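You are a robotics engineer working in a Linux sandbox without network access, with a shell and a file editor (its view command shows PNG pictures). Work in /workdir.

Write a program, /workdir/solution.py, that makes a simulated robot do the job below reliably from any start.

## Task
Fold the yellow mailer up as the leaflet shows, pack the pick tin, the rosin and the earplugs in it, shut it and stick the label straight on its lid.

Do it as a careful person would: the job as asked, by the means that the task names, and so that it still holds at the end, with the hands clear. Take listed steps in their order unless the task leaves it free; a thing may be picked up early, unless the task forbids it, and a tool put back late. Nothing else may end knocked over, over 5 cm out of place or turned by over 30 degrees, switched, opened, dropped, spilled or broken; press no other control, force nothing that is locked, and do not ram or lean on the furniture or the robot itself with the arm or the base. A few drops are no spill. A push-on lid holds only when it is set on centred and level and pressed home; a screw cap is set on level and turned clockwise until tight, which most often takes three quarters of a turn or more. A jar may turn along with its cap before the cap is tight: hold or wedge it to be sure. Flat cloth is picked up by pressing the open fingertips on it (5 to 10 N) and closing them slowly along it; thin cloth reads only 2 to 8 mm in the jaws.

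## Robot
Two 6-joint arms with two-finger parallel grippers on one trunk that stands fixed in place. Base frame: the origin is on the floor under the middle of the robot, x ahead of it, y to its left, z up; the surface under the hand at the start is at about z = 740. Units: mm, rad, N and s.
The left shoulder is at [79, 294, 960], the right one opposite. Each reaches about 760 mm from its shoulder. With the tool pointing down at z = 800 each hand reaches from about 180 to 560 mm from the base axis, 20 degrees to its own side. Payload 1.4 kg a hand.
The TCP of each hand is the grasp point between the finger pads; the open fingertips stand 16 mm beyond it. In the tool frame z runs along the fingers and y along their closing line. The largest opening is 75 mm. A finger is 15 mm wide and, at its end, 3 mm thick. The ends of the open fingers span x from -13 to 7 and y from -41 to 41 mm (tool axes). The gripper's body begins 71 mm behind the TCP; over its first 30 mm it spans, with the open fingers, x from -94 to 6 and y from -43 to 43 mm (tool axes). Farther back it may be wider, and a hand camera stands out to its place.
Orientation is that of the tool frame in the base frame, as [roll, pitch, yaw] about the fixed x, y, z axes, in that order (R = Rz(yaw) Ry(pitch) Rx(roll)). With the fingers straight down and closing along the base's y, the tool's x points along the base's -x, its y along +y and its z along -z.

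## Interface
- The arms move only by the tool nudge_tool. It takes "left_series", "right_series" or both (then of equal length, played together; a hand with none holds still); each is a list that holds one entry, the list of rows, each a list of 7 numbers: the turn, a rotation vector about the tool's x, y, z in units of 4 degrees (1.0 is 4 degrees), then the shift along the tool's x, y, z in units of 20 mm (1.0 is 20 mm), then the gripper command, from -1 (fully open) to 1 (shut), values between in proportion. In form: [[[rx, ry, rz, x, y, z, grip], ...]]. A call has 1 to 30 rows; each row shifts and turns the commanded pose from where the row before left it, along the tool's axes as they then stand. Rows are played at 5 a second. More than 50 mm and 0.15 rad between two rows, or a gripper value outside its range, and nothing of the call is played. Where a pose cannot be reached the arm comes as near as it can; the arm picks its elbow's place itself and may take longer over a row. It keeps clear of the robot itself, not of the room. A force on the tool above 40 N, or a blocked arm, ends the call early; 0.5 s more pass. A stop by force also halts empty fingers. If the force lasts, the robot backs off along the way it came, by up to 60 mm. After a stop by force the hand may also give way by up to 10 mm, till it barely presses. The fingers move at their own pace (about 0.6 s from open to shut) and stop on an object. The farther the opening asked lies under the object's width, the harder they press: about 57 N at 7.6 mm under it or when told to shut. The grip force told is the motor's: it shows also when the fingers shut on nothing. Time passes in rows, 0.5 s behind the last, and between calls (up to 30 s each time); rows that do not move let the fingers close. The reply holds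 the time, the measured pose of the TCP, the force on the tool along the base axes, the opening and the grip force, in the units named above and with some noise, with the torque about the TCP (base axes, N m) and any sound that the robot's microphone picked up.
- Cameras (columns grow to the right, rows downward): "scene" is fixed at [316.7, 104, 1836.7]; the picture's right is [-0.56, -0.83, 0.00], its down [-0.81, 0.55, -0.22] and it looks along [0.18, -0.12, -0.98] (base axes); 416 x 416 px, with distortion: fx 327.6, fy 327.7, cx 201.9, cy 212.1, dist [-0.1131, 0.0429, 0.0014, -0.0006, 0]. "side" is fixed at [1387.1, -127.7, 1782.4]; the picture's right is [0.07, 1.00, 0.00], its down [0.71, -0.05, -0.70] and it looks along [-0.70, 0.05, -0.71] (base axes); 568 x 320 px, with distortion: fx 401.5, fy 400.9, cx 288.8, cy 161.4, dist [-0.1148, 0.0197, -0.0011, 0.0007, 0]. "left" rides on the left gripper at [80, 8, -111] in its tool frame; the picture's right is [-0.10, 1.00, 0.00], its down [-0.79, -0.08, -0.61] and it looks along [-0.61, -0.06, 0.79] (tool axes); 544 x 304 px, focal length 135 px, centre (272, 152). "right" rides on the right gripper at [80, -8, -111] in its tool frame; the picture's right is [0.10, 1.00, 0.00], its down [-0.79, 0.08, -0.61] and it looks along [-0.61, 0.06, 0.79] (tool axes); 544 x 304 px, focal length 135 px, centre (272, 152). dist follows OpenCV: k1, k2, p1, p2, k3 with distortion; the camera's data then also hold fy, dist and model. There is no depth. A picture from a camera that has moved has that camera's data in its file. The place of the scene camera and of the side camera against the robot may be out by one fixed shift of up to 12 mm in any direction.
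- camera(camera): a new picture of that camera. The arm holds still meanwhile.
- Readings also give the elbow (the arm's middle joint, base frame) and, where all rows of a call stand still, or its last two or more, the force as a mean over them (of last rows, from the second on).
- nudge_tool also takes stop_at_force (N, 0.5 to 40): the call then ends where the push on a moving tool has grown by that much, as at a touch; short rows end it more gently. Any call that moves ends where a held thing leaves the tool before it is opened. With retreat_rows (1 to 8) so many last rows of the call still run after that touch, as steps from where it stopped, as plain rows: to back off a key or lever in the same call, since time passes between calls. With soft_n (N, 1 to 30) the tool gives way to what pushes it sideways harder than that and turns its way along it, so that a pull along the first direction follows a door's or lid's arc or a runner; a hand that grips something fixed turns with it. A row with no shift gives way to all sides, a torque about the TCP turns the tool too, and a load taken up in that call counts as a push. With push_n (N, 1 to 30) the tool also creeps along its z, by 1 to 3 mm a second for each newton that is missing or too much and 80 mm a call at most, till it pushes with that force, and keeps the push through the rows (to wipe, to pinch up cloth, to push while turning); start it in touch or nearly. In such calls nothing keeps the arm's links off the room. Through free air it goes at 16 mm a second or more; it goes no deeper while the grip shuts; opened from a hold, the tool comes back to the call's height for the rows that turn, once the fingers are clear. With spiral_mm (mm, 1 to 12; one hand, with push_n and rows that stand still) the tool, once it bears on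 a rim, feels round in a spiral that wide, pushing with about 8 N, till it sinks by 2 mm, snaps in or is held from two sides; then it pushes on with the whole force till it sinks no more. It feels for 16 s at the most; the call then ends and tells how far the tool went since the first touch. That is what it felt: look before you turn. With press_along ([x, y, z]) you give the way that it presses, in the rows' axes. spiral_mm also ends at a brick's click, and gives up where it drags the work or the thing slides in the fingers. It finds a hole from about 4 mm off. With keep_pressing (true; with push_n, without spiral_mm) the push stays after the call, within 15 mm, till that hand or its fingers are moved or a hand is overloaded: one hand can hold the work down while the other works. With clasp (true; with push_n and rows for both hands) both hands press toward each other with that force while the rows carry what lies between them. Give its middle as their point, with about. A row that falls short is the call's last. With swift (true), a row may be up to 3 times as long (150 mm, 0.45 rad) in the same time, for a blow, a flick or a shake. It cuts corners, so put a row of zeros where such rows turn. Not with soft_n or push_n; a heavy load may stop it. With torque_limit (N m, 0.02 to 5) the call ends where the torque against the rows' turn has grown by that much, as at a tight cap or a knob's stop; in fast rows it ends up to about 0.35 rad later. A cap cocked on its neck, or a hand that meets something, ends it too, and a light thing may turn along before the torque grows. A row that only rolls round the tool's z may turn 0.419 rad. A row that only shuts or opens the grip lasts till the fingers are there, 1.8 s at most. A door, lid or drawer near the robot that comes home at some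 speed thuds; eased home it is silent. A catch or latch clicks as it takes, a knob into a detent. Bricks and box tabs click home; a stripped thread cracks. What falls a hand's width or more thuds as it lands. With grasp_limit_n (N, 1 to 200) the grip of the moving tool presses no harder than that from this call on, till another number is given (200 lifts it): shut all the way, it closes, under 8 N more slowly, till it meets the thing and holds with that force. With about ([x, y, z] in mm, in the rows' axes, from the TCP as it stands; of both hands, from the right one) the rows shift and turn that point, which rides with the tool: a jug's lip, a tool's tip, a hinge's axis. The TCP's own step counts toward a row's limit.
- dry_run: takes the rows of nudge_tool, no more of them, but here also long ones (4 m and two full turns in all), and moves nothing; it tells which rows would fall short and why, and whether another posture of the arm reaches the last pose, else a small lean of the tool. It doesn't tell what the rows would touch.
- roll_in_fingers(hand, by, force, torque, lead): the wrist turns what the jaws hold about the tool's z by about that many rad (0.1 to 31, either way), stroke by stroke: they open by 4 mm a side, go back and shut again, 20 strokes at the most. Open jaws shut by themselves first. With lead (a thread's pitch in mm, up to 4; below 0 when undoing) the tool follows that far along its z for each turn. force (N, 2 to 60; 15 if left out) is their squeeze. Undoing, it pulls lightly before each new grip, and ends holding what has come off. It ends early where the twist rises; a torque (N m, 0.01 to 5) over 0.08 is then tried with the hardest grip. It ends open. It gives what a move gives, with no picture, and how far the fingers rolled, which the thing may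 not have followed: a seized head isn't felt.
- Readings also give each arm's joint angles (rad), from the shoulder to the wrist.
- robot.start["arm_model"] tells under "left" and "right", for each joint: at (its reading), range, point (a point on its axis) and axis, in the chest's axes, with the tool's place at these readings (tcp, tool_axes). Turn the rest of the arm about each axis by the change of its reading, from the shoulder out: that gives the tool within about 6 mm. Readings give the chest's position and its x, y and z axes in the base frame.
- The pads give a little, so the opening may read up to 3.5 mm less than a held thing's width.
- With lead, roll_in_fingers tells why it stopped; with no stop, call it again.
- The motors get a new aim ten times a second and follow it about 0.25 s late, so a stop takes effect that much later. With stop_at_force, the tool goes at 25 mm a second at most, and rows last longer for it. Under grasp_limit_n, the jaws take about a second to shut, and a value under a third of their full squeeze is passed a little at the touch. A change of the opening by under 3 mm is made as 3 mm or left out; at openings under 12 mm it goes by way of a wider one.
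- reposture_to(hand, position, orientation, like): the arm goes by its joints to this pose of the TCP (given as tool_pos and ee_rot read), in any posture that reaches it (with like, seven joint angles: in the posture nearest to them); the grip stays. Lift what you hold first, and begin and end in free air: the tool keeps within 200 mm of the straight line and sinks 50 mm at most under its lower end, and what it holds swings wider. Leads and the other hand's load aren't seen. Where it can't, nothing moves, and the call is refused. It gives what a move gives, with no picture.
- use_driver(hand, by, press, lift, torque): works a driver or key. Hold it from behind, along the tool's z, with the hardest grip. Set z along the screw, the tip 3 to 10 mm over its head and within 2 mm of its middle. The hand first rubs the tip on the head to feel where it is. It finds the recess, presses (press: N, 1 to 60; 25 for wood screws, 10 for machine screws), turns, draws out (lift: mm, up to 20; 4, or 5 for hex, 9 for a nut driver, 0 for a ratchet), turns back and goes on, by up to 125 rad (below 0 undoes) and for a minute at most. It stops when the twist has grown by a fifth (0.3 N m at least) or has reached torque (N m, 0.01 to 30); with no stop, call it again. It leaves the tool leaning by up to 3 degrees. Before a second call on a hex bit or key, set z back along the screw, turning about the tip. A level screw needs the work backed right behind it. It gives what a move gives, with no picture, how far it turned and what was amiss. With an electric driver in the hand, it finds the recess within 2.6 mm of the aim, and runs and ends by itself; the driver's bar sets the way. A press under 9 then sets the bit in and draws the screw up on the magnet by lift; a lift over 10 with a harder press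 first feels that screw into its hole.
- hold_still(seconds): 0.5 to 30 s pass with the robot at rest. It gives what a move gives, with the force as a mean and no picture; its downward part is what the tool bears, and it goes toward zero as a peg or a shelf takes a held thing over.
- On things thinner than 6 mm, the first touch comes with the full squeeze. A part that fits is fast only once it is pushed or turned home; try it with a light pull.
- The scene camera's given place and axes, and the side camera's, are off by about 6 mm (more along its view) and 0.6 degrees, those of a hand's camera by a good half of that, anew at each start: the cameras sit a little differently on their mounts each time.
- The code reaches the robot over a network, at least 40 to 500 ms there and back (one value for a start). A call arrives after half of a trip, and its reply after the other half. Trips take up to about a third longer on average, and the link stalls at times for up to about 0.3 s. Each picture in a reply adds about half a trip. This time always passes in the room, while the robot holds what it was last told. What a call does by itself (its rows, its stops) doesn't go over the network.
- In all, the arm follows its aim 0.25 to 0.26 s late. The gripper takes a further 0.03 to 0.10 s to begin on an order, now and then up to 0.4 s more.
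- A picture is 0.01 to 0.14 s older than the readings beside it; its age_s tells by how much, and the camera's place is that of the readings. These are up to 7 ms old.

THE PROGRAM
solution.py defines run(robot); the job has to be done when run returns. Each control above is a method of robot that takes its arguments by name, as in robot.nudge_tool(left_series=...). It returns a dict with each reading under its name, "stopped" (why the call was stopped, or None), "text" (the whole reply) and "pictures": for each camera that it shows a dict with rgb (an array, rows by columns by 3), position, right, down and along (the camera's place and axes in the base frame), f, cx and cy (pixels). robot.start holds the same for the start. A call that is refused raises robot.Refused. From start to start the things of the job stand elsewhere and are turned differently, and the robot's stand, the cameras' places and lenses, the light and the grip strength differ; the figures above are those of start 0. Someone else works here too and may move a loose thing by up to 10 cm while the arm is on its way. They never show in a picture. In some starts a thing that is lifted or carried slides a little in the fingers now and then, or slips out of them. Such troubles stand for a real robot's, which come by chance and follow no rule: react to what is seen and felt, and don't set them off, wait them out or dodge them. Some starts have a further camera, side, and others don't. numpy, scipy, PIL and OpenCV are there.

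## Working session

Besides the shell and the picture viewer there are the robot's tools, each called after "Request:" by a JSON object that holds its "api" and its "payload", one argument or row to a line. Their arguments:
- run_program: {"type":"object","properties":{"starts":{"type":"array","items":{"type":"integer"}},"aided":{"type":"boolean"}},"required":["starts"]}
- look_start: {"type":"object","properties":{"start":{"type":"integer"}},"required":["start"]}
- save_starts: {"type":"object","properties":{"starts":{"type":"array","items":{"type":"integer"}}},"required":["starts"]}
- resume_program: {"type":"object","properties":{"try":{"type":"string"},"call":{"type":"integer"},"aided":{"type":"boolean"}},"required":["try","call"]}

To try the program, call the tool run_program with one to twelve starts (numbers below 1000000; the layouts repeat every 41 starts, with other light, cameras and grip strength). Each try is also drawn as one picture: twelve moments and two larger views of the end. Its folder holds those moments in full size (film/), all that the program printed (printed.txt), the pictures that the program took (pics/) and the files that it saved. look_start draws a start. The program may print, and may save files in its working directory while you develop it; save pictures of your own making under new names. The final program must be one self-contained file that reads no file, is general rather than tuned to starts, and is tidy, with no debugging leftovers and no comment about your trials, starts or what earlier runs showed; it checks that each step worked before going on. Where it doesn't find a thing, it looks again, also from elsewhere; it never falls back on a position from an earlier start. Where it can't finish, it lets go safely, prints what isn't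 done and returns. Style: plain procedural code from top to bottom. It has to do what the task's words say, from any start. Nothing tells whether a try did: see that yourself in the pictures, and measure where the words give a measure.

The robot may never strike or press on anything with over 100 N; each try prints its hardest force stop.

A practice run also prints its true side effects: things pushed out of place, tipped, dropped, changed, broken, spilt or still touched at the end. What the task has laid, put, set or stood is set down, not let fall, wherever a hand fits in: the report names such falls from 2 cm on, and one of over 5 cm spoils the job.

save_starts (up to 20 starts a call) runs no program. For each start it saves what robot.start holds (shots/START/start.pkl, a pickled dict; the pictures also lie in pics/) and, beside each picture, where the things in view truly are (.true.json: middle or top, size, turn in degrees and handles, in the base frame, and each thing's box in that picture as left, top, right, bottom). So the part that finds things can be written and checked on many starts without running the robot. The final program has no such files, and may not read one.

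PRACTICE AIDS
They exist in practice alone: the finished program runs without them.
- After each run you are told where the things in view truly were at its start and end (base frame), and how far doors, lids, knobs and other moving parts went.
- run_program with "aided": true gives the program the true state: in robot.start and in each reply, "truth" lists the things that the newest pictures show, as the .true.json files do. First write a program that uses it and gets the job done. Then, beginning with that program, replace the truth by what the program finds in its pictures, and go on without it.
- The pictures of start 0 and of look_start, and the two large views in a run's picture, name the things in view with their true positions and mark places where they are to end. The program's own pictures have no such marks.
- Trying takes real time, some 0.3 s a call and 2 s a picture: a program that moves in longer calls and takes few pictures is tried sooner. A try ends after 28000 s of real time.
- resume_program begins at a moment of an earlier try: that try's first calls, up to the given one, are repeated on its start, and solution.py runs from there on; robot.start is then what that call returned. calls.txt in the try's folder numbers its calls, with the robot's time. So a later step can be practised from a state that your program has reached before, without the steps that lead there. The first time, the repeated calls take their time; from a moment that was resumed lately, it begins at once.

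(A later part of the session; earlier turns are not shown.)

```bash
cd /workdir; cat src/40_fold.py
```

```text
# ---------------------------------------------------------------- holding and sliding

def spot(x, y, z=0):
    """The place in the room of a point in the mailer's frame."""
    return vec(S.mailer['x'], S.mailer['y'], TABLE) + along(x, y, z)


def along(x, y, z=0):
    """A direction of the mailer's frame in the room."""
    return rot_z(S.mailer['yaw']) @ (x, y, z)


def facing(hand, *angles):
    """A hand's orientation in the mailer's frame."""
    return rot_z(S.mailer['yaw']) @ hand_tool(hand, *angles)


def lowest_corner(rot, y=0):
    """The corner of the fingertips that touches first from above."""
    return TIP + (-5 * np.clip(rot[2, 0] / 0.1, -1, 1), y, 0)


def backed_off(way, by):
    return Way(way.point - by * way.rot[:, 2], way.rot, tip=way.tip)


def raised(way, by, down=0):
    return way._replace(point=way.point + by * UP, force=way.force - down * UP)


def together(ways, step=30, rest=0):
    play({hand: plan(hand, ways[hand], step) for hand in ways}, rest)


def press(ways, force, jaws):
    """Come down with these hands and keep pressing."""
    for hand, way in ways.items():
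        travel(hand, raised(way, 35), jaws)
        S.arm[hand].holding = way
    together({hand: [raised(way, 10)] for hand, way in ways.items()}, step=20)
    together({hand: [raised(way, 0, min(3, force)), raised(way, 0, force)] for hand, way in ways.items()},
             step=4, rest=1)


def hold(hand, point, rot, force, jaws=SHUT):
    press({hand: Way(point, rot, tip=lowest_corner(rot))}, force, jaws)


def lean(hand, force):
    """Change the force of a hand that holds the mailer down."""
    move(hand, S.arm[hand].holding._replace(force=force), step=4, rest=1)


def let_go(*hands):
    ways = {hand: S.arm[hand].holding for hand in hands}
    ways = {hand: way._replace(point=where(hand, way.tip).point * (1, 1, 0) + way.point * UP)
            for hand, way in ways.items()}
    together({hand: [way] for hand, way in ways.items()}, rest=1)
    together({hand: [raised(way, 10), raised(way, 35)] for hand, way in ways.items()})
    for hand in hands:
        S.arm[hand].holding = None


def withdraw():
    """Draw both hands back from whatever they were doing; one that carries nothing opens a little first."""
    for hand in sorted(HANDS, key=lambda hand: S.arm[hand].holding is not None):
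        take_over(hand)
        S.arm[hand].holding = None
        with contextlib.suppress(Mishap):
            if not S.arm[hand].load:
                set_jaws(hand, min(OPEN, opening(hand) + 14), grasp_limit_n=200)
        for margin, back in ((15, 35), (8, 35), (3, 35), (0, 0)):
            with contextlib.suppress(Mishap):
                if room(hand, S.arm[hand].goal)[0] < margin:
                    move(hand, raised(backed_off(where(hand), back), 20), step=10)


def attempt(what, step):
    try:
        step()
    except Mishap as trouble:
        print(f'{what}: {trouble}')
        withdraw()


def achieve(what, is_done, step, *creases, tries=4, needed=True):
    """Take a step, look at these creases, and take it again until it is seen to have worked."""
    for _ in range(tries):
        if is_done():
            return
        attempt(what, step)
        observe(*creases)
    if needed and not is_done():
        raise GiveUp(what)


def mailer_pose():
    return vec(*(S.mailer[name] for name in ('x', 'y', 'yaw')))


def slide(points, *poses, force=9, roll=-10):
    """Slide the mailer through these poses under the fingertips of both hands; a hand that lags pushes harder."""
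    def fingertip(hand):
        return Way(spot(*points[hand]), rot_z(S.mailer['yaw'] - middle) @ hand_tool(hand, 0, 0, roll))

    middle, push, extra = (S.mailer['yaw'] + poses[-1][2]) / 2, {}, dict.fromkeys(HANDS, np.zeros(3))
    press({hand: fingertip(hand) for hand in HANDS}, force, SHUT)
    height = {hand: (where(hand).point - fingertip(hand).point)[2] + 0.4 * force for hand in HANDS}
    path = [place for start, end in zip([mailer_pose(), *poses], poses)
            for place in np.linspace(start, end, 2 + int(np.linalg.norm((end - start) * (1, 1, 4)) / 16))[1:]]
    for number, place in enumerate(path + path[-1:] * 4):
        S.mailer.update(zip(('x', 'y', 'yaw'), place))
        for hand in HANDS:
            before, S.arm[hand].holding = S.arm[hand].holding, raised(fingertip(hand), height[hand])
            if number < len(path):
                push[hand] = force * (0.33 * unit((S.arm[hand].holding.point - before.point) * (1, 1, 0)) - UP)
        together({hand: [S.arm[hand].holding._replace(force=push[hand] + extra[hand])] for hand in HANDS}, step=8)
        miss = {hand: (spot(*points[hand]) - where(hand).point) * (1, 1, 0) for hand in HANDS}
        if number >= len(path) - 1 and max(map(np.linalg.norm, miss.values())) < 3.5:
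            break
        extra = {hand: limited(extra[hand] + miss[hand] / 9, 0.55 * force) for hand in HANDS}
    let_go(*HANDS)


def handy_points(*poses):
    """A point of the flat blank for each hand, such that both stay apart and within easy reach in these poses."""
    points = [*itertools.product((-35, 0, 35), range(-225, 226, 30), [CARD]),
              *itertools.product((-105, 95, 160), (-70, 0, 70), [CARD])]
    paths = np.array([[rot_z(yaw) @ point + (x, y, TABLE) for x, y, yaw in poses] for point in points])
    cramped = 3 * (270 - paths[..., 0]).clip(0) + 5 * (90 - box_distance(paths, S.things['feeder'])).clip(0)
    left, right = ((np.linalg.norm(paths - (60, side * 300, TABLE), axis=-1).clip(380) + cramped).max(axis=1)
                   for side in SIDE.values())
    apart = (paths[:, None, :, 1] - paths[None, :, :, 1]).min(axis=-1)
    cost = np.maximum.outer(left, right) + 0.1 * np.add.outer(left, right) + 5 * (220 - apart).clip(0) + 0.02 * apart
    return {hand: points[index] for hand, index in zip(HANDS, np.unravel_index(cost.argmin(), cost.shape))}


def palm_on_wall(hand, down=0, height=80, cock=0):
    """The gripper's body on top of a side wall that stands between its fingers."""
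    return Way(spot(-44, SIDE[hand] * (100 + 0.3 * cock), height - 62), facing(hand, 0, 40, cock), -down * UP,
               vec(6, 0, -71) - 62 * facing(hand, 0, 40)[2])


def straddle(hand):
    """Come down over a standing side wall with the jaws open."""
    travel(hand, palm_on_wall(hand, height=170), 40)
    move(hand, palm_on_wall(hand, height=90), step=12, rest=1)


def drag(hand, target):
    """Move the open box by a finished side wall."""
    straddle(hand)
    set_jaws(hand, SHUT)
    S.mailer.update(zip(('x', 'y', 'yaw'), target))
    move(hand, palm_on_wall(hand, height=91), step=8, rest=1)
    settle(hand, 3)
    set_jaws(hand, 40)
    move(hand, palm_on_wall(hand, height=170), step=15)


def short_stroke(target):
    """The next poses of the flat blank, first sideways and then round; short, as the fingertips creep over the card."""
    aside = mailer_pose() + (0, np.clip(target[1] - S.mailer['y'], -110, 110), 0)
    left = 130 - abs(aside[1] - S.mailer['y'])
    return [aside] if left < 60 else [aside, aside + limited((target - aside) * (1, 1, 4), left) / (1, 1, 4)]


def shift_mailer(target):
    """Move the mailer in the way that suits how far it is folded."""
    if S.mailer['lid'] > 80:
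        slide({hand: (0, SIDE[hand] * 78, HEIGHT) for hand in HANDS}, target, force=6, roll=-24)
    elif S.latched:
        drag(S.latched[0], target)
    elif S.mailer['back'] > 15:
        slide({hand: (0, SIDE[hand] * (225 if S.mailer[hand + ' inner'] < 8 else 140), CARD) for hand in HANDS}, target)
    else:
        poses = short_stroke(target)
        slide(handy_points(mailer_pose(), *poses), *poses)


def put_at(x, y, yaw, within=(14, 4.5)):
    """Bring the mailer to this place, unless a half-folded side wall or lid leaves no hold for that."""
    for _ in range(6):
        if np.hypot(*(mailer_pose()[:2] - (x, y))) < within[0] and abs(S.mailer['yaw'] - yaw) < within[1]:
            return
        if 25 < S.mailer['lid'] < 80 or not S.latched and max(S.mailer[hand + ' outer'] for hand in HANDS) > 15:
            return
        attempt('moving the mailer', lambda: shift_mailer(vec(x, y, yaw)))
        observe()


# ---------------------------------------------------------------- front and back wall

def on_arc(name, x, y, angle):
    """With a crease at this angle: a point of its panel, the way out from the crease and the way it folds."""
    rot, shift = unfold({**S.mailer, name: angle})[name]
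    return shift + rot @ (x, y, 0), rot @ (*PANELS[name].outward, 0), rot[:, 2]


def pry(hand, name, x, y, to, tilt=0):
    """Raise a flat panel by its edge. The pad of the outer finger first lifts it a little by friction,
    then takes it again further up the pad and bends it over."""
    def at_edge(angle, push, bend=0.0, tilt=0, depth=0, gap=0):
        rot = facing(hand, 0, tilt, -10)
        point, outward, normal = on_arc(name, x, y, angle)
        tip = lowest_corner(rot, SIDE[hand] * 25) + depth * rot[2]
        return Way(point - CARD / 2 * normal + gap * outward + floor * UP, rot, bend * normal - push * outward, tip)

    def slipped(angle):
        way = at_edge(angle, 0)
        return np.linalg.norm(way.point - where(hand, way.tip).point) > 32

    floor, flat = 0, S.mailer[name] < 12
    travel(hand, raised(at_edge(0, 0, gap=8 if flat else 20, tilt=0 if flat else tilt), 40 if flat else 70), 50)
    lean(OTHER[hand], along(0, SIDE[hand] * 4.5, -21))
    for firm in (4, 6, 8) if flat else ():
        move(hand, raised(at_edge(0, 0, gap=7), 9), step=20, rest=1)
        settle(hand, 3)
        move(hand, raised(at_edge(0, 0, gap=6), 1, down=firm), step=2, rest=1)
        floor = where(hand, at_edge(0, 0).tip).point[2] - TABLE + 1
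        for _ in range(5):
            move(hand, raised(at_edge(0, 3), 0, down=1.5), step=2, rest=1)
            if felt(hand)[2] < 7:
                break
            floor += 0.7
        move(hand, raised(at_edge(0, 9), 0, down=3), step=3, rest=1)
        if not slipped(0):
            move(hand, *[at_edge(angle, 9, 1.4) for angle in range(4, 45, 4)], step=10, rest=3)
        lifted = not slipped(44)
        move(hand, *[at_edge(36, 6, 0.7)] * lifted, at_edge(28, 3), at_edge(24, 0, gap=12), step=8)
        if lifted:
            break
    move(hand, at_edge(10, 0, gap=14, tilt=tilt), raised(at_edge(0, 0, gap=10, tilt=tilt), 3), step=8, rest=1)
    move(hand, raised(at_edge(0, 6, tilt=tilt), 3), step=4, rest=1)
    move(hand, *[at_edge(angle, np.interp(angle, (45, 80), (6, 1)), 1.4, tilt, np.interp(angle, (45, 80), (7, 14)))
                 for angle in range(12, to + 1, 4)], step=10, rest=6)
    lean(OTHER[hand], -18 * UP)
    move(hand, *[at_edge(angle, 0, 0, tilt, 14) for angle in range(to - 10, 49, -10)],
         at_edge(50, 0, tilt=tilt, gap=25), step=15)
    S.mailer[name] = 45


# Which hand raises a wall by its ear, where and how askew it pinches, and the ear's angle on the way.
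STROKE = (0, 30, 60, 90, 120, 146)
RAISING = {'back': ('left', (108, 124, 0), 23, (42, 38, 27, 8, -10, -15)),
           'front': ('right', (-113, -128, 0), 31, (40, 37, 30, 6, -17, -24))}


def ear_grip(wall, angle, down=0, bend=None):
    """The grip on a wall's ear when the wall stands at this angle."""
    hand, point, askew, bends = RAISING[wall]
    ear = f'{hand} {wall} ear'
    rot, shift = unfold({**S.mailer, wall: angle, ear: np.interp(angle, STROKE, bends) if bend is None else bend})[ear]
    return Way(shift + rot @ point, rot @ rot_z(-askew) @ hand_tool(hand, roll=-90), -down * UP)


def pinch(hand, grip, jaws, approach=50):
    """Go along the fingers to this grip and shut them on the card."""
    travel(hand, backed_off(grip, approach), jaws)
    move(hand, backed_off(grip, approach - 12), step=6, rest=1)
    settle(hand)
    move(hand, grip, step=7, rest=1)
    set_jaws(hand, SHUT, rest=5)
    if opening(hand) < 1.2:
        raise Mishap('the fingers missed the card')


def raise_wall(wall):
    """Pry up an ear of the wall, pinch it and bend the wall far over by it, so that it stays upright."""
    hand, point, _, _ = RAISING[wall]
    ear, other = f'{hand} {wall} ear', OTHER[hand]
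    if wall == 'back':
        put_at(S.work[0], S.work[1], 12 + 0.1 * (S.work[0] - 345) + 0.07 * S.work[1])
    else:
        put_at(400 - 0.22 * S.work[1], S.work[1], 17 + 0.1 * S.work[1])
    if S.mailer[wall] < 20 and S.mailer[ear] < 28:
        hold(other, spot(15 * np.sign(point[0]), SIDE[other] * 5, CARD), facing(other, -70, 35), 18, OPEN)
        pry(hand, ear, 95 * np.sign(point[0]), SIDE[hand] * 155, 88)
        let_go(other)
        observe(ear)
        if S.mailer[ear] < 28:
            raise Mishap('the ear stayed flat')
    start = max(S.mailer[wall], 0)
    pinch(hand, ear_grip(wall, start, bend=S.mailer[ear]), 26)
    move(hand, *[ear_grip(wall, angle, 3) for angle in np.linspace(start, STROKE[-1], 38)], step=10, rest=1)
    if opening(hand) < 1.2:
        raise Mishap('the ear slipped out')
    wait(12)
    move(hand, *[ear_grip(wall, angle, 3) for angle in range(STROKE[-1], 89, -4)], step=10, rest=1)
    set_jaws(hand, 20)
    S.mailer.update({wall: 84, ear: 5})
    move(hand, backed_off(ear_grip(wall, 90), 45), step=15)


# ---------------------------------------------------------------- ears

# For the ears of each wall: where the fingertips push, and the hand's angles at 0 and at 145 degrees.
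TUCKING = {'back': (82, (-9, 8, -60), (15, 20, -60)), 'front': (-72, (-80, 45, 30), (-84, 50, 0))}


def bend_over(hand, name, behind, top, run_up=22):
    """Push a flap far over with the shut fingers and keep it there until its crease has given."""
    start = S.mailer[name]
    travel(hand, backed_off(behind(start - run_up), 45), SHUT)
    move(hand, backed_off(behind(start - run_up), 33), step=6, rest=1)
    settle(hand, 4)
    move(hand, behind(start - run_up), step=12, rest=1)
    move(hand, *[behind(angle, 1.5) for angle in np.linspace(start, top, int((top - start) / 8) + 2)], step=10, rest=2)
    wait(10)
    move(hand, *map(behind, range(top - 10, 64, -12)), backed_off(behind(66), 50), step=15)
    S.mailer[name] = 88


def hold_bottom(hand, force=18):
    x, roll = (14, 12) if hand == 'left' else (-5, 0)
    hold(hand, spot(x, SIDE[hand] * (22 if S.latched else 38), CARD), facing(hand, -90, 30, roll), force)


def fold_ear(hand, wall):
    def behind(angle, force=0):
        x, first, last = TUCKING[wall]
        point, _, normal = on_arc(ear, x, SIDE[hand] * 143, angle)
        rot = facing(hand, *(vec(*first) + (vec(*last) - first) * np.clip(angle / 145, 0, 1)))
        return Way(point - 6 * normal, rot, force * normal)

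    ear = f'{hand} {wall} ear'
    put_at(388 - 0.2 * S.work[1] if wall == 'back' else 400 + 0.12 * S.work[1], S.work[1], -1, within=(18, 4))
    hold_bottom(OTHER[hand])
    bend_over(hand, ear, behind, 148)
    let_go(OTHER[hand])


def straighten(wall):
    """Push a leaning wall upright again."""
    def behind(angle, force=0):
        x, y, angles = {'back': (95, 88, (-6, 4, -64)), 'front': (-117, 70, (-80, 35, 32))}[wall]
        point, _, normal = on_arc(wall, x, y, angle)
        return Way(point - 6 * normal, facing('left', *angles), force * normal)

    if wall == 'front':
        put_at(408, S.work[1], 0, within=(12, 5))
    start = S.mailer[wall]
    hold_bottom('right')
    travel('left', backed_off(behind(start - 18), 35), SHUT)
    move('left', behind(start - 18), *[behind(angle, 1.3) for angle in np.linspace(start, 93, 5)], step=10, rest=2)
    move('left', behind(66), backed_off(behind(66), 80), step=12)
    S.mailer[wall] = 84
    let_go('right')


# ---------------------------------------------------------------- side walls

def inner_grip(hand, outer, inner, force=0):
    """The grip on an inner wall when it and the outer wall stand at these angles."""
    rot, shift = unfold({**S.mailer, hand + ' outer': outer, hand + ' rim': 0, hand + ' inner': inner})[hand + ' inner']
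    return Way(shift + rot @ (-30, SIDE[hand] * 230, 0), rot @ hand_tool(hand, 0, 15, -90),
               force * on_arc(hand + ' outer', 0, 0, outer)[2])


def astride(hand, outer, depth=28, slant=58, jaws=54, push=1.7):
    """Jaws round the fold of a side wall, the outer fingertip on the outer wall at depth under the fold."""
    point, _, normal = on_arc(hand + ' outer', 15, SIDE[hand] * (184 - depth), outer)
    return Way(point - CARD / 2 * normal, facing(hand, 0, 40, -slant), push * normal,
               TIP + (0, SIDE[hand] * jaws / 2, 0), jaws)


def inner_angle(hand):
    return S.mailer[hand + ' rim'] + S.mailer[hand + ' inner']


def lift_side(hand):
    """Pinch the inner wall and stand the outer wall up by it."""
    outer, inner = max(S.mailer[hand + ' outer'], 0), inner_angle(hand)
    pinch(hand, inner_grip(hand, outer, inner), 40)
    move(hand, *[inner_grip(hand, *angles, min(1.5, angles[0] / 10))
                 for angles in np.linspace((outer, inner), (90, 12), 19)], step=10, rest=2)
    wait(8)
    move(hand, *[inner_grip(hand, *angles) for angles in np.linspace((85, 20), (55, 32), 7)], step=10)
    set_jaws(hand, 30)
    S.mailer.update({hand + ' outer': 48, hand + ' inner': 40})
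    move(hand, backed_off(inner_grip(hand, 55, 32), 45), step=15)


def roll_side(hand):
    """Push the outer wall upright and close the jaws round the fold, so that the inner wall rolls in."""
    outer, inner = S.mailer[hand + ' outer'], hand + ' inner'
    start = backed_off(astride(hand, outer), 80)
    point, _, normal = on_arc(inner, 0, SIDE[hand] * 220, S.mailer[inner])
    beyond = (start.point - start.rot @ (0, SIDE[hand] * 54, 0) - point) @ normal    # of the upper fingertip
    travel(hand, start._replace(point=start.point - max(0, beyond + 28) * normal), 54)
    move(hand, astride(hand, outer, push=0), step=10, rest=2)
    move(hand, *[astride(hand, angle) for angle in np.linspace(outer, 90, 8)], step=10, rest=2)
    keys = (28, 58, 54), (34, 40, 50), (42, 15, 46), (52, 0, 34), (58, 0, 27)
    for first, last in zip(keys, keys[1:]):
        move(hand, *[astride(hand, 90, *values) for values in between(first, last, parts=4)], step=10, rest=1)
        if abs(lag(hand) @ along(0, 1)) > 16:
            raise Mishap('the inner wall does not roll in')
    S.mailer.update({f'{hand} {name}': 90 for name in ('outer', 'rim', 'inner')})


def latch(hand):
    """Press the inner wall's tabs into their slots. A tight grip would keep the wall from sinking, so the
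    loose jaws are cocked a little more before each press, until the tabs are over the slots and click."""
    clicks = S.clicks
    for cock in (0, 4, 6, 8, 10) * 4 + (0,):
        with contextlib.suppress(Mishap):
            if cock == 0:
                move(hand, palm_on_wall(hand, height=84), palm_on_wall(hand, 8), jaws=24, step=5, rest=2)
                set_jaws(hand, SHUT)
                set_jaws(hand, 14)
            else:
                move(hand, palm_on_wall(hand, 3, cock=cock), step=4, rest=2)
                if S.clicks == clicks:
                    move(hand, palm_on_wall(hand, 25, cock=cock), step=4, rest=2)
        if S.clicks > clicks:
            with contextlib.suppress(Mishap):
                move(hand, palm_on_wall(hand, 8), palm_on_wall(hand, 24), jaws=20, step=4, rest=2)
            break
    move(hand, palm_on_wall(hand, height=82), step=6, rest=1)
    set_jaws(hand, 26 if S.clicks > clicks else 60, rest=2)
    if S.clicks == clicks:
        S.mailer = bent({**S.mailer, hand + ' outer': 51}, hand + ' inner', 113)
    move(hand, palm_on_wall(hand, height=175), step=15)


def fold_side(hand):
    """Take a side wall one stage on: pry up its inner wall, stand it up, or roll it in."""
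    put_at(400, S.work[1], 0.03 * S.work[1], within=(25, 7))
    if S.mailer[hand + ' outer'] > 72:
        hold_bottom(OTHER[hand], 12)
        straddle(hand)
        latch(hand)
    elif S.mailer[hand + ' outer'] > 28:
        hold_bottom(OTHER[hand], 12)
        roll_side(hand)
        latch(hand)
    elif inner_angle(hand) > 32:
        hold_bottom(OTHER[hand], 12)
        lift_side(hand)
    else:
        hold_bottom(OTHER[hand])
        pry(hand, hand + ' inner', -10, SIDE[hand] * 257, 112, tilt=28)
    let_go(OTHER[hand])
```

```bash
cd /workdir; cat src/50_pack.py src/70_label.py; cat lid2.py lid3.py lid4.py; cat fk.sh; cat tr.py res.py
```

```text
# ---------------------------------------------------------------- packing

PACKED = {'pick tin': (3, -28, 0), 'rosin': (3, 35, 0), 'earplugs': (3, -20, 16)}   # the earplugs lie on the tin
HELD = vec(-1, 0, 10) - rot_y(28) @ (7, 0, 0)   # an item's middle in the tool frame, a little ahead of the pads


def gap_between(box, other):
    corners = corners_of(box)
    return box_distance(np.linspace(corners, np.roll(corners, -1, axis=0), 12), other).min()


def first_free(hand, ways):
    """The first of these ways to an item that the hand can reach from above."""
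    for slack, way in itertools.product((2, 8, SLACK), ways):
        postures = [joints_for(hand, raised(way, by), slack=slack) for by in (0, 70)]
        if any(q is None or slack == 2 and q[ELBOW] < STRAIGHT + 0.2 for q in postures):
            continue
        if room(hand, postures, ('table', *ITEMS)).min() > 5:
            return way
    raise Mishap('the item lies where it cannot be reached')


def push_item(name, x, y):
    """Slide an item over the table under a fingertip, first sideways and then forward or back."""
    box = seek_item(name)
    top = box.middle + box.size[2] / 2 * UP
    ahead = np.clip((top[0] - 330) / 10, -12, 12)
    ways = [Way(top, tool(0, ahead + tilt, roll)) for tilt, roll in ((0, 0), (10, -25), (15, -40))]
    hold('left', top, first_free('left', ways).rot, 5)
    missed = where('left').point[2] < top[2] - 8
    for corner in () if missed else (vec(top[0], y, top[2]), vec(x, y, top[2])):
        before, S.arm['left'].holding = S.arm['left'].holding, S.arm['left'].holding._replace(point=corner)
        move('left', S.arm['left'].holding._replace(force=2 * unit(corner - before.point) - 5 * UP), step=10, rest=1)
    let_go('left')
    S.things[name] = box if missed else box._replace(middle=vec(x, y, box.middle[2]))


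def make_room():
    """Put the items in a row, out of the blank's way and with room for the fingers between them."""
    def is_handy(name):
        box = S.things[name]
        return (corners_of(box)[:, 1].min() > S.work[1] + 300 and 290 < box.middle[0] < 580
                and all(gap_between(box, S.things[other]) > 18 for other in ITEMS if other != name))

    row = max(S.work[1] + 358, placed(S.mailer, EDGE_PANEL, EDGE_POINT)[:, 1].max() + 65)
    for name in ITEMS:
        seek_item(name)
    for _ in range(9):
        lanes = dict(zip(sorted(ITEMS, key=lambda name: S.things[name].middle[0]), (320, 430, 535)))
        shifts = {name: vec(lanes[name], row) - S.things[name].middle[:2] for name in lanes if not is_handy(name)}
        shifts = {name: shift for name, shift in shifts.items() if np.hypot(*shift) > 12}
        if not shifts:
            return
        name = max(shifts, key=lambda name: lanes[name] * np.sign(shifts[name][0]))
        attempt(f'moving the {name} aside', lambda: push_item(name, lanes[name], row))
        for name in ITEMS:
            seek_item(name)


def item_grip(name, box):
    """A grip across an item with the hand leaning as it must in the box."""
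    point = box.middle + (10.5 - box.size[2] / 2) * UP
    fingers = [point + rot_z(box.yaw) @ (0, side * (box.size[1] / 2 + 10), 0) for side in (1, -1)]
    others = [S.things[other] for other in ITEMS if other in S.things and other != name]
    if any(box_distance(np.array(fingers), other).min() < 8 for other in others):
        raise Mishap(f'there is no room for the fingers beside the {name}')
    return first_free('left', [Way(point, tool(wrap(box.yaw + half_turn), 28), tip=HELD) for half_turn in (0, 180)])


def pick_up(name):
    box, width = seek_item(name), ITEMS[name][1]
    try:
        item_grip(name, box)
    except Mishap:
        push_item(name, 370, S.mailer['y'] + 235)
        box = seek_item(name)
    for _ in range(4):
        travel('left', raised(item_grip(name, box), 55), min(OPEN, width + 24), rest=1)
        settle('left')
        before, (box, exact) = box, find_item(snap('left'), name, box.middle * (1, 1, 0) + TABLE * UP, 40)
        box = S.things[name] = box if exact else seek_item(name)
        if np.linalg.norm(box.middle - before.middle) < 6:
            break
    grip = item_grip(name, box)
    move('left', raised(grip, 25), grip, step=8, rest=1)
    settle('left')
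    set_jaws('left', SHUT, rest=6, grasp_limit_n=14)
    del S.things[name]
    S.arm['left'].source = grip
    move('left', raised(grip, 30), step=8, rest=1)
    S.arm['left'].load = [(*(HELD + rot_y(28) @ (x, y * width / 4, 2)), 14)
                          for x in (-36, -12, 12, 36) for y in (-1, 1)]


def check_held(name):
    if abs(opening('left') - ITEMS[name][1] + 1) > 4.5:
        S.arm['left'].load = []
        S.fallen.add(name)
        raise Mishap(f'the fingers do not hold the {name}')


def carry(over):
    """Take the item to this place over the box: level and low as far as the side wall, where the arm can do that."""
    start, beside = where('left', HELD), over._replace(point=spot(-25, 175, 42))
    twist = to_vector(over.rot @ start.rot.T)
    ways = [Way(start.point + share * (beside.point - start.point),
                from_vector(min(1, 1.6 * share) * twist) @ start.rot, tip=HELD) for share in np.linspace(0.1, 1, 10)]
    ways += [raised(beside, 62), over._replace(point=over.point + along(-25, 30)), over]
    postures = [*itertools.accumulate(ways, lambda q, way: q if q is None else joints_for('left', way, q, 10),
                                      initial=S.arm['left'].goal)]
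    if all(q is not None for q in postures) and room('left', postures, ITEMS).min() > 0:
        move('left', *ways, step=22, rest=1)
    else:
        travel('left', over, rest=1)


def place_of(name):
    x, y, z = PACKED[name]
    return Way(spot(x, y, CARD + z + 10.5), facing('left', 0, 28), tip=HELD)


def set_down(name, place):
    """Lower an item into the box and move it toward the back wall, so that the tuck flap has room in front.
    The long tin has to come right up to the wall, even if it has slid in the fingers."""
    end = place._replace(point=place.point + along(17 if name == 'pick tin' else 9, 0))
    move('left', raised(place, 8), step=10)
    move('left', raised(place, 4), raised(end, 3), raised(end, 0, down=1.5), step=3, rest=2)
    check_held(name)
    set_jaws('left', ITEMS[name][1] + 12, grasp_limit_n=200)
    S.arm['left'].load = []
    S.fallen.discard(name)
    move('left', raised(end, 8), raised(place, 25), raised(place, 95 - PACKED[name][2]), step=12)


def pack(name):
    if not S.arm['left'].load:
        pick_up(name)
    check_held(name)
    carry(raised(place_of(name), 92 - PACKED[name][2]))
    settle('left')
    check_held(name)
    set_down(name, place_of(name))


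def seen_in_box(view, name):
    """The points of a 3 mm grid between the walls at which the view shows the item, whichever side is up."""
    grid = np.stack(np.meshgrid(np.arange(-54, 55, 3), np.arange(-90, 91, 3)), axis=-1)
    points = spot(0, 0, CARD + PACKED[name][2] + ITEMS[name][2]) + grid @ (along(1, 0), along(0, 1))
    item = ~foreign(view, name) & ((view.rgb.max(axis=2) > 55) | (tint(view, name) > 0.8))
    seen = (sample(item, project(view, points)) > 0.5).astype(np.uint8)
    return grid[cv2.morphologyEx(seen, cv2.MORPH_OPEN, np.ones((5, 5))) > 0]


def lies_in_box(name):
    area = max(9 * len(seen_in_box(view, name)) for view in S.views)
    return not S.arm['left'].load and area > ITEMS[name][0] * ITEMS[name][1] / 4


def put_right(name):
    """Take an item that has slipped into the box again, and set it down in its place."""
    points = seen_in_box(look('left', Way(spot(-12, -40, 95), facing('left', -90, 10))), name)
    if len(points) < 100:
        raise Mishap(f'the view from above does not show the {name}')
    (x, y), width = points.mean(axis=0), ITEMS[name][1]
    below = list(PACKED)[:list(PACKED).index(name)]
    z = 16 * any(abs(y - PACKED[other][1]) < (ITEMS[other][1] + width) / 2 for other in below)
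    grip = place_of(name)._replace(point=spot(np.clip(x, -2, 5), np.clip(y, -52, 52), CARD + z + 10.5))
    travel('left', raised(grip, 92 - z), width + 18, rest=1)
    move('left', raised(grip, 30), step=12, rest=1)
    settle('left')
    move('left', grip, step=6, rest=1)
    set_jaws('left', SHUT, rest=6, grasp_limit_n=14)
    check_held(name)
    place = place_of(name)._replace(tip=HELD + rot_y(28) @ (np.clip(-2 - x, 0, 8), 0, 0))
    clear = max(z, 16 * bool(below)) + 6
    move('left', raised(grip, clear - z), raised(place, clear - PACKED[name][2]), step=5, rest=1)
    set_down(name, place)


# ---------------------------------------------------------------- the label

LABEL_PLACE = (0, -20)      # its middle in the mailer's frame


def label_tool(yaw):
    return tool(yaw, 40, 0, 90)


def peel_label():
    """Lift the end that stands out over the feeder with the lower finger, pinch it and draw the label off."""
    def on_label(x, y=0, z=0):
        return S.label.middle + rot_z(S.label.yaw) @ (x, y, z)

    def under(angle, jaws=42, back=0):
        return Way(on_label(-15 - back - 30 * cos(angle), 0, 30 * sin(angle)), label_tool(S.label.yaw),
                   tip=vec(0, -jaws / 2, -2), jaws=jaws)

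    for _ in range(3):
        seek_label()
        travel('right', backed_off(under(-12, back=14), 45), 42, rest=1)
        seen, _ = find_label(snap('right'))
        if seen and np.linalg.norm(seen.middle - S.label.middle) < 12:
            break
    move('right', under(-12, back=14), step=8, rest=1)
    settle('right')
    move('right', *map(under, range(-12, 51, 6)), step=4, rest=1)
    settle('right')
    move('right', *[under(50, jaws) for jaws in (35, 28, 22, 16, 10, 5, 0)], rest=4)
    grip = S.arm['right'].source = under(50, 0)
    move('right', *[grip._replace(point=grip.point + rot_z(S.label.yaw) @ (ahead, 0, up))
                    for ahead, up in ((2, 12), (10, 30), (22, 50), (24, 90))], step=4, rest=1)
    view = snap('right')
    pixels = project(view, np.array([on_label(x, y) for x in (0, 15, 30) for y in (-20, 0, 20)]))
    if np.median(np.nan_to_num(sample(tint(view, 'label'), pixels), nan=-1)) > 0:
        raise Mishap('the label is still on its feeder')
    del S.things['label']
    S.arm['right'].load = [(x, 0, z, 16) for x in (-18, 18) for z in (30, 55, 80)]


def lay_label():
    """Set the label's far end on the lid, lay the rest down behind it and slip the fingers off."""
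    def laying(back, height, jaws=SHUT):
        point = spot(LABEL_PLACE[0] + LABEL[0] / 2 - back, LABEL_PLACE[1], TOP + height)
        return Way(point, label_tool(S.mailer['yaw']), tip=vec(0, -jaws / 2, 26), jaws=jaws)

    travel('right', laying(38, 90))
    move('right', laying(38, 60), step=8, rest=1)
    settle('right')
    snap('left')
    move('right', laying(38, 46), laying(55, 27), laying(60, 12), laying(63, 1), step=4, rest=2)
    snap('left')
    S.arm['right'].load = []
    hold('left', spot(28, -8, TOP), facing('left', -75, 42), 12)
    move('right', *[laying(63, 1, jaws) for jaws in (8, 16, 24)], rest=2)
    move('right', laying(73, -1, 24), laying(98, -2, 24), laying(123, 1, 24), step=4, rest=1)
    travel('right', lookout('right'))
    let_go('left')


def rub_label():
    for x in (30, 0, -30):
        hold('left', spot(LABEL_PLACE[0] + x, LABEL_PLACE[1], TOP), facing('left', -75, 30), 10)
        let_go('left')
    S.rubbed = True


def stick_label():
    if not S.arm['right'].load:
        put_at(380, -30, 26, within=(20, 7))
        peel_label()
    lay_label()


def label_on_lid():
    place = spot(*LABEL_PLACE, TOP)
    return not S.arm['right'].load and any(find_thing(view, 'label', place, 25)[0] for view in S.views)
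import sys; runs=sys.argv[1:]; sys.argv=['x']
exec(open('/workdir/dev2.py').read())
for d in sum((sorted(glob.glob(f'runs/{r}*')) for r in runs),[]):
    try: T,S.arm=pickle.load(open(d+'/trace.pkl','rb'))
    except Exception: continue
    E=[e for e in T if 'shut_lid' in e['st'] and ('hand_tuck' not in e['st'])]
    if not E: continue
    x0=E[0]['m']['x']; out=[]
    for e in E:
        m=e['m']; w=e['st'].split('shut_lid:')[-1]; out.append(f"{'F' if 'fold_tuck' in w else 'S' if 'swing' in w else 'L' if 'leave' in w else 'P'}{m['lid']:.0f}/{m['tuck']:.0f}/{m['x']-x0:.0f}")
    m=E[0]['m']; print(d[5:],f"W{m['left wing']:.0f},{m['right wing']:.0f} R{m['left rim']:.0f},{m['right rim']:.0f} dx{E[0]['model']['x']-m['x']:.0f} o{E[len(E)//2]['left']['o']:.0f}",*[k for k,_ in itertools.groupby(out)])
import sys; runs=sys.argv[1:]; sys.argv=['x']
exec(open('/workdir/dev2.py').read())
for d in sum((sorted(glob.glob(f'runs/{r}*')) for r in runs),[]):
    try: T,S.arm=pickle.load(open(d+'/trace.pkl','rb'))
    except Exception: continue
    E=[e for e in T if 'swing_lid' in e['st'] and 'leave' not in e['st']][:12]
    if not E: continue
    out=[]
    for e in E:
        m=e['m']; h=e['left']; R=rot_z(-m['yaw']); t,r,J=forward('left',h['q']); g,gr,_=forward('left',h['goal']); x=R@(t+r@TIP-g-gr@TIP); w=R@h['want']
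        out.append(f"{m['lid']:.0f}/{m['tuck']:.0f} e{x[0]:.0f},{x[2]:.0f} w{-w[2]:.0f}")
    m=E[0]['m']; print(d[5:].replace('start',''),f"W{m['left wing']:.0f},{m['right wing']:.0f} d{E[0]['model']['x']-m['x']:.0f},{E[0]['model']['y']-m['y']:.0f}",' | '.join(out))
import sys; runs=sys.argv[1:]; sys.argv=['x']
exec(open('/workdir/dev2.py').read())
for d in sum((sorted(glob.glob(f'runs/{r}*')) for r in runs),[]):
    try: T,S.arm=pickle.load(open(d+'/trace.pkl','rb'))
    except Exception: continue
    I=[i for i,e in enumerate(T) if 'fold_tuck' in e['st']]
    if not I: continue
    i=I[0]; J=[e for e in T if 'swing_lid' in e['st']]
    print(d[5:].replace('start',''),'RW',[round(e['m']['right wing']) for e in T[i-16:i+2]][::1],'LW',round(T[i]['m']['left wing']),'lid/tuck',[f"{e['m']['lid']:.0f}/{e['m']['tuck']:.0f}" for e in T[i-4:i-1]],'S',round(J[0]['m']['lid']),'RR',round(T[i]['m']['right rim']),round(J[-1]['m']['right rim']))
#!/bin/bash
# fk.sh "2 3" "8 9": offline job on two cores
(LIM=${LIM:--3} python fake2.py $1 > a.txt 2>&1 &  LIM=${LIM:--3} python fake2.py $2 > b.txt 2>&1; wait); cat a.txt b.txt | tr -d '\000' | grep -av "^ *$" | sed "s/attempt>//g; s/'[lr] raise_wall>pry[a-z>]* arm': -9,\? \?//g; s/'l [a-z_>]* forearm-card': -[0-9]*,\? \?//g; s/'//g; s/real [0-9]* cpu [0-9]*//" | cut -c1-330 | uniq
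"""tr.py run a b [creases]: per-call trace (tip in the true mailer's frame, miss to goal, force)"""
exec(open('/workdir/dev2.py').read())
T,S.arm=pickle.load(open(rundir(sys.argv[1])+'/trace.pkl','rb')); a,b=map(int,sys.argv[2:4]); prev=None
I=lambda v:','.join(str(int(round(x))) for x in v)
for e in T:
    if a<=e['n']<=b:
        m=e['m']; R=rot_z(-m['yaw']); o=vec(m['x'],m['y'],TABLE); out=[str(e['n']),'>'.join(e['st'].split('>')[1:3] or [e['st']])[:30].ljust(30),f"({m['x']:.0f},{m['y']:.0f},{m['yaw']:.0f})"+(f"t{e['tilt']}" if e['tilt'] else '')+(f"z{e['z']-741:.0f}" if e['z']>742 else '')]
        out+=[f'{AB(k)}{m[k]:.0f}' for k in CREASES if (abs(m[k]-prev['m'][k])>1.5 if prev else abs(m[k])>3)]
        for h in HANDS:
            d=e[h]
            if prev is None or np.abs(d['q']-prev[h]['q']).max()>.002 or abs(d['o']-prev[h]['o'])>1:
                t,r,_=forward(h,d['q']); g,gr,_=forward(h,d['goal']); p=t+r@TIP
                out.append(f"| {h[0]} {I(R@(p-o))} e{I(R@(p-g-gr@TIP))} r{np.degrees(np.linalg.norm(to_vector(r@gr.T))):.0f} F{I(-R@d['f'])} o{d['o']:.0f}")
        print(*out,file=sys.stdout); prev=e
"""res.py run: one line per start"""
exec(open('/workdir/dev2.py').read())
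for d in sorted(glob.glob(f'/workdir/runs/{sys.argv[1]}_*')):
    T,S.arm=pickle.load(open(d+'/trace.pkl','rb')); m=T[-1]['m']; L=open(d+'/out.txt').read().split('\n')
    if not m: print(d.split('start')[-1],'no truth',[l[:170] for l in L if 'FAILED' in l]); continue
    bad=[f'{AB(k)}{m[k]:.0f}' for k in CREASES if abs(m[k]-90)>(3 if k.split()[-1] not in('rim','inner','wing') else 14)]
    lid=[e['m']['lid'] for e in T if 'label' in e['st'] or 'press_lid' in e['st']]
    lab=[l for l in L if '; label' in l]
    print(d.split('start')[-1],f"lid{m['lid']:.0f}(min {min(lid or [0]):.0f})",*bad,f"maxtuck{max(e['m']['tuck'] for e in T if e['m']):.0f}",lab[-1].split('; ')[-1] if lab else '',[l[:170] for l in L if 'FAILED' in l],[l[6:70] for l in L if 'MSG' in l])
```

```bash
cd /workdir; ls runs | tail -5; cat runs/105_start148/out.txt | cut -c1-200; python tr.py 105_start148 694 730 | cut -c1-190
```

```text
102_start170
102_start185
103_start148
104_start148
105_start148
resumed 101_start148 650
   glance left (384,9,2.6) lid9 true (395,8,2.9) lid14 tuck90
   glance right (391,9,1.9) lid8 true (394,10,1.9) lid12 tuck110
      -> (384,9,1.9) lid8 tuck115
   glance right (390,10,2.1) lid7 true (394,10,1.9) lid13 tuck114
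      -> (384,10,2.1) lid7 tuck119
  MSG lid: test
   T (395,10,1.9) front90 back91 lid39 tuck66 LFE90 LBE90 LW92 LO90 LR86 LI94 RFE90 RBE90 RW94 RO90 RR84 RI96  | 0.7 x+6 tuck-11 RFE-7 RR+6
== 694 t1358 r100 second
   T (395,10,1.9) front90 back91 lid39 tuck66 LFE90 LBE90 LW92 LO90 LR86 LI94 RFE90 RBE90 RW94 RO90 RR84 RI96  | 0.7 x+6 RFE-7 RR+6
   glance left (443,2,-0.2) lid14 true (438,-0,-0.1) lid43 tuck67
   glance right (458,-14,3.0) lid62 true (454,-11,-1.1) lid58 tuck62
      -> (450,-14,3.0) lid28 tuck55
  MSG lid: the tuck flap has slipped
   T (454,-11,-1.1) front90 back90 lid39 tuck62 LFE90 LBE90 LW92 LO90 LR86 LI94 RFE90 RBE90 RW94 RO90 RR84 RI96  | 0.7 x+10 y-3 yaw-2 tuck-8 RFE-7 RR+6
   rosin [9.0, 41.0, 11.0] yaw -1.0 tilt 0; earplugs [3.0, -16.0, 28.0] yaw 0.0 tilt 0; pick tin [7.0, -23.0, 11.0] yaw 0.0 tilt 0; label [-126.0, -404.0, 75.0] yaw 2.0 tilt 0
end call 734 t 1424 real 191 cpu 16
695 shut_lid:128>observe:30        (395,10,2) front90 back91 lid39 tuck66 LFE90 LBE90 LW92 LO90 LR86 LI94 RFE90 RBE90 RW94 RO90 RR84 RI96 | l 13,217,158 e-1,2,-2 r0 F2,0,1 o75 | r -18,-216,1
696 shut_lid:128>observe:30        (395,10,2) | l 13,217,157 e-1,2,-3 r1 F1,0,0 o75 | r 0,-213,160 e1,1,0 r0 F3,0,0 o74
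700 shut_lid:130>hand_tuck_over:73 (395,10,2) | l 13,218,158 e0,2,-2 r0 F1,-1,1 o75 | r -68,-111,145 e-1,2,-1 r1 F-1,-1,0 o32
701 shut_lid:130>hand_tuck_over:73 (395,10,2) | r -63,-99,147 e1,2,0 r0 F1,0,-1 o32
702 shut_lid:130>hand_tuck_over:73 (395,10,2) | r -64,-101,147 e0,0,0 r0 F-1,0,1 o32
703 shut_lid:130>hand_tuck_over:73 (396,12,2) RW98 | r -57,-65,150 e0,1,1 r0 F1,1,-1 o32
704 shut_lid:130>hand_tuck_over:73 (406,3,2)t5z9 lid48 tuck60 RW94 | l 4,225,159 e0,2,-1 r0 F2,0,0 o75 | r -69,-53,152 e-2,2,2 r1 F1,0,-2 o2
705 shut_lid:130>hand_tuck_over:74 (408,4,2)t5z9 | r -68,-55,152 e-5,2,-1 r1 F3,1,-3 o2
706 shut_lid:130>hand_tuck_over:74 (415,3,2)t5z9 | r -68,-54,153 e-4,2,-3 r1 F1,-1,-2 o2
707 shut_lid:130>hand_tuck_over:74 (421,0,1)t5z9 | r -66,-54,154 e-3,0,-5 r2 F1,0,-3 o2
708 shut_lid:130>hand_tuck_over:74 (426,1,1)t5z9 lid46 tuck63 | r -64,-54,156 e-2,0,-6 r2 F1,1,-1 o2
709 shut_lid:130>hand_tuck_over:74 (432,0,1)t5z9 | r -63,-54,158 e-1,0,-7 r2 F1,0,-2 o2
710 shut_lid:130>hand_tuck_over:74 (438,-0,-0)t4z9 | r -61,-55,158 e-1,-1,-8 r2 F2,0,-1 o2
711 shut_lid:130>hand_tuck_over:74 (438,-0,-0)t4z8 | l -36,229,158 e0,2,-2 r0 F2,1,0 o75 | r -60,-54,159 e0,0,-8 r2 F2,1,-3 o2
712 shut_lid:130>hand_tuck_over:74 (438,-0,-0)t4z8
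714 shut_lid:130>hand_tuck_over:77 (439,-0,-0)t4z8 | l 5,6,207 e0,2,2 r0 F2,-1,0 o75 | r -60,-55,159 e0,-1,-8 r2 F3,0,-2 o2
715 shut_lid:130>hand_tuck_over:78 (439,-0,-0)t4z8 | l 14,6,180 e0,3,-3 r1 F1,0,-1 o75 | r -59,-55,159 e1,-1,-8 r2 F1,0,-2 o2
716 shut_lid:130>hand_tuck_over:79 (439,-0,-0)t4z8 | l 13,4,180 e-1,1,-2 r0 F-2,0,0 o75
717 shut_lid:130>hand_tuck_over:80 (448,-3,-1)t5z9 lid46 tuck63 | l 3,7,172 e5,1,-3 r1 F-2,1,-3 o55 | r -64,-53,157 e4,0,-10 r3 F1,-1,0 o2
719 shut_lid:130>hand_tuck_over:82 (459,1,2) lid39 | l -8,7,169 e5,4,-5 r1 F-2,1,-2 o55 | r -45,-59,165 e-2,1,-4 r2 F2,0,0 o18
720 shut_lid:130>hand_tuck_over:84 (453,-11,-1) lid41 tuck62 | l -3,19,169 e5,5,-6 r2 F-1,0,-2 o55 | r -68,-109,159 e-2,1,-1 r1 F-1,-1,1 o18
721 shut_lid:130>hand_tuck_over:85 (453,-11,-1) | l -3,19,168 e5,5,-7 r2 F-2,0,-1 o55 | r -20,-203,159 e0,0,-1 r0 F2,0,2 o75
722 shut_lid:131>fold_tuck:93      (453,-11,-1) lid47 | l -5,24,160 e2,10,-13 r3 F1,0,-2 o55
723 shut_lid:131>fold_tuck:93      (453,-11,-1) lid55 | l -8,25,149 e-3,11,-19 r3 F2,1,-2 o55
724 shut_lid:131>fold_tuck:93      (454,-11,-1) lid58 | l -11,25,143 e-4,11,-20 r4 F0,0,-3 o50
726 shut_lid:131>fold_tuck:96      (454,-11,-1) lid55 | l -10,25,142 e1,0,-1 r0 F1,0,-2 o75 | r -21,-202,159 e-1,1,-1 r0 F2,1,1 o75
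727 shut_lid:131>fold_tuck:96      (454,-11,-1) lid39 | l -11,26,243 e-1,0,1 r0 F5,-2,2 o75 | r -21,-202,159 e0,1,-1 r0 F2,1,1 o75
728 withdraw:73                    (454,-11,-1) | l -10,26,244 e1,1,1 r0 F2,-1,1 o75 | r -21,-202,159 e0,1,-1 r0 F2,1,1 o75
729 withdraw:73                    (454,-11,-1)
730 attempt:82><lambda             (454,-11,-1) | l -29,211,160 e-1,0,0 r0 F-2,-1,0 o75 | r -20,-202,160 e1,0,1 r0 F2,1,0 o75
```

```bash
cd /workdir; grep -n "def hand_tool" -A8 src/*.py; grep -n "def on_panel" -A6 src/*.py; grep -n "def home" -A5 src/*.py; sed -n 1,75p src/20_vision.py; cat ed.py; cat dev_solution.py
```

```text
src/30_survey.py:10:def hand_tool(hand, yaw=0, tilt=0, roll=0, spin=0):
src/30_survey.py-11-    """The orientation for the left hand, or its mirror image for the right."""
src/30_survey.py-12-    side = SIDE[hand]
src/30_survey.py-13-    return tool(side * yaw, tilt, side * roll, side * spin)
src/30_survey.py-14-
src/30_survey.py-15-
src/30_survey.py-16-def home(hand):
src/30_survey.py-17-    return Way(vec(260, SIDE[hand] * 330, 960), hand_tool(hand, 0, 10))
src/30_survey.py-18-
src/20_vision.py:59:def on_panel(name, x, y, z=0, mailer=None):
src/20_vision.py-60-    """The place in the room of a point of the blank; z is its height over the card's middle."""
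src/20_vision.py-61-    rot, shift = unfold(mailer or S.mailer)[name]
src/20_vision.py-62-    return shift + rot @ (x, y, z)
src/20_vision.py-63-
src/20_vision.py-64-
src/20_vision.py-65-def edge_samples():
src/30_survey.py:16:def home(hand):
src/30_survey.py-17-    return Way(vec(260, SIDE[hand] * 330, 960), hand_tool(hand, 0, 10))
src/30_survey.py-18-
src/30_survey.py-19-
src/30_survey.py-20-def first_roomy(hand, ways, slack=SLACK):
src/30_survey.py-21-    """The first of these ways in which the arm keeps well clear of everything."""


# ---------------------------------------------------------------- the mailer
# Its frame: origin on the table under the middle of the bottom, x toward the lid, y to the left.

CARD = 3.0
DEPTH, WIDTH, HEIGHT = 59.0, 103.4, 74.0    # from the middle to the bottom's creases; height of a wall
TOP = HEIGHT + 1                            # of the shut lid

Panel = namedtuple('Panel', 'parent crease outward outline')


def mirrored(half):
    return half + [(x, -y) for x, y in reversed(half)]


def cut_blank():
    """The panels of the flat blank, each after the one that it hangs on."""
    panels = {
        'bottom': Panel(None, None, None, mirrored([(-DEPTH, WIDTH), (DEPTH, WIDTH)])),
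        'front': Panel('bottom', (-DEPTH, 0), (-1, 0), mirrored([(-132.5, 11), (-132.5, 100), (-DEPTH, 100)])),
        'back': Panel('bottom', (DEPTH, 0), (1, 0), mirrored([(DEPTH, 100), (132.7, 100)])),
        'lid': Panel('back', (132.7, 0), (1, 0), mirrored([(132.7, 92), (248.3, 92)])),
        'tuck': Panel('lid', (248.3, 0), (1, 0), mirrored([(248.3, 87), (296, 87), (310, 81), (315, 68)]))}
    ear = [(62, 100), (62, 151), (66, 155), (115, 155), (128.5, 131), (131, 100)]
    wing = [(137, 92), (139.5, 108), (149, 125), (165, 142), (184, 156), (219, 156), (241, 92)]
    for hand, side in SIDE.items():
        for name, parent, outline in (
                ('front ear', 'front', [(-x, y) for x, y in ear]), ('back ear', 'back', ear), ('wing', 'lid', wing),
                ('outer', 'bottom', [(-60, WIDTH), (-60, 177.4), (60, 177.4), (60, WIDTH)]),
                ('rim', hand + ' outer', [(-58, 177.4), (-58, 184.1), (58, 184.1), (58, 177.4)]),
                ('inner', hand + ' rim', [(-56, 184.1), (-53.5, 257), (53.5, 257), (56, 184.1)])):
            outline = [(x, side * y) for x, y in outline]
            panels[f'{hand} {name}'] = Panel(parent, (0, outline[0][1]), (0, side), outline)
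    return panels


PANELS = cut_blank()
CREASES = list(PANELS)[1:]
SWINGS = {'inner': (0, 181), 'wing': (-24, 111), 'lid': (1, 92), 'tuck': (0, 151)}   # others swing from 0 to 110


def flat_mailer(x, y, yaw):
    return {'x': x, 'y': y, 'yaw': yaw, **dict.fromkeys(CREASES, 0.0)}


def unfold(mailer):
    """For each panel, the turn and shift that take its place in the blank to its place in the room."""
    frames = {'bottom': (rot_z(mailer['yaw']), vec(mailer['x'], mailer['y'], TABLE + CARD / 2))}
    for name in CREASES:
        panel = PANELS[name]
        rot, shift = frames[panel.parent]
        bend = turn((panel.outward[1], -panel.outward[0], 0), np.radians(mailer[name]))
        pivot = vec(*panel.crease, 0)
        frames[name] = rot @ bend, shift + rot @ (pivot - bend @ pivot)
    return frames


def on_panel(name, x, y, z=0, mailer=None):
    """The place in the room of a point of the blank; z is its height over the card's middle."""
    rot, shift = unfold(mailer or S.mailer)[name]
    return shift + rot @ (x, y, z)


def edge_samples():
    """Points along the panels' edges: panel number, place in the blank, direction out of the panel."""
    numbers, points, normals = [], [], []
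    for number, panel in enumerate(PANELS.values()):
        corners = np.array(panel.outline, float)
        for start, end in zip(corners, np.roll(corners, -1, axis=0)):
            length = np.linalg.norm(end - start)
            normal = vec(end[1] - start[1], start[0] - end[0]) / length
            normal *= np.sign(normal @ (start - corners.mean(axis=0)))
            count = int(length / 6) if length > 12 and abs(start[0] + 132.5) + abs(length - 22) > 1 else 0
            for share in (np.arange(count) + 0.5) / max(count, 1):
def sub(f,a,b,n=1):
    f=f if '.' in f else __import__('glob').glob(f'/workdir/src/{f}*')[0]
    s=open(f).read(); assert s.count(a)>=1,(f,a); open(f,'w').write(s.replace(a,b) if n==0 else s.replace(a,b,n))
def put(f,name,new):
    """replace top-level function name by new text"""
    import re
    f=f if '.' in f else __import__('glob').glob(f'/workdir/src/{f}*')[0]
    s=open(f).read(); m=re.search(r'^def '+name+r'\(.*?(?=^\S|\Z)',s,re.S|re.M); assert m,name
    tail=m[0][len(m[0].rstrip('\n')):]
    open(f,'w').write(s[:m.start()]+(new.strip('\n')+tail if new else '')+s[m.end():])
exec(open('/workdir/dev2.py').read())
run=full(cheat=False)
```

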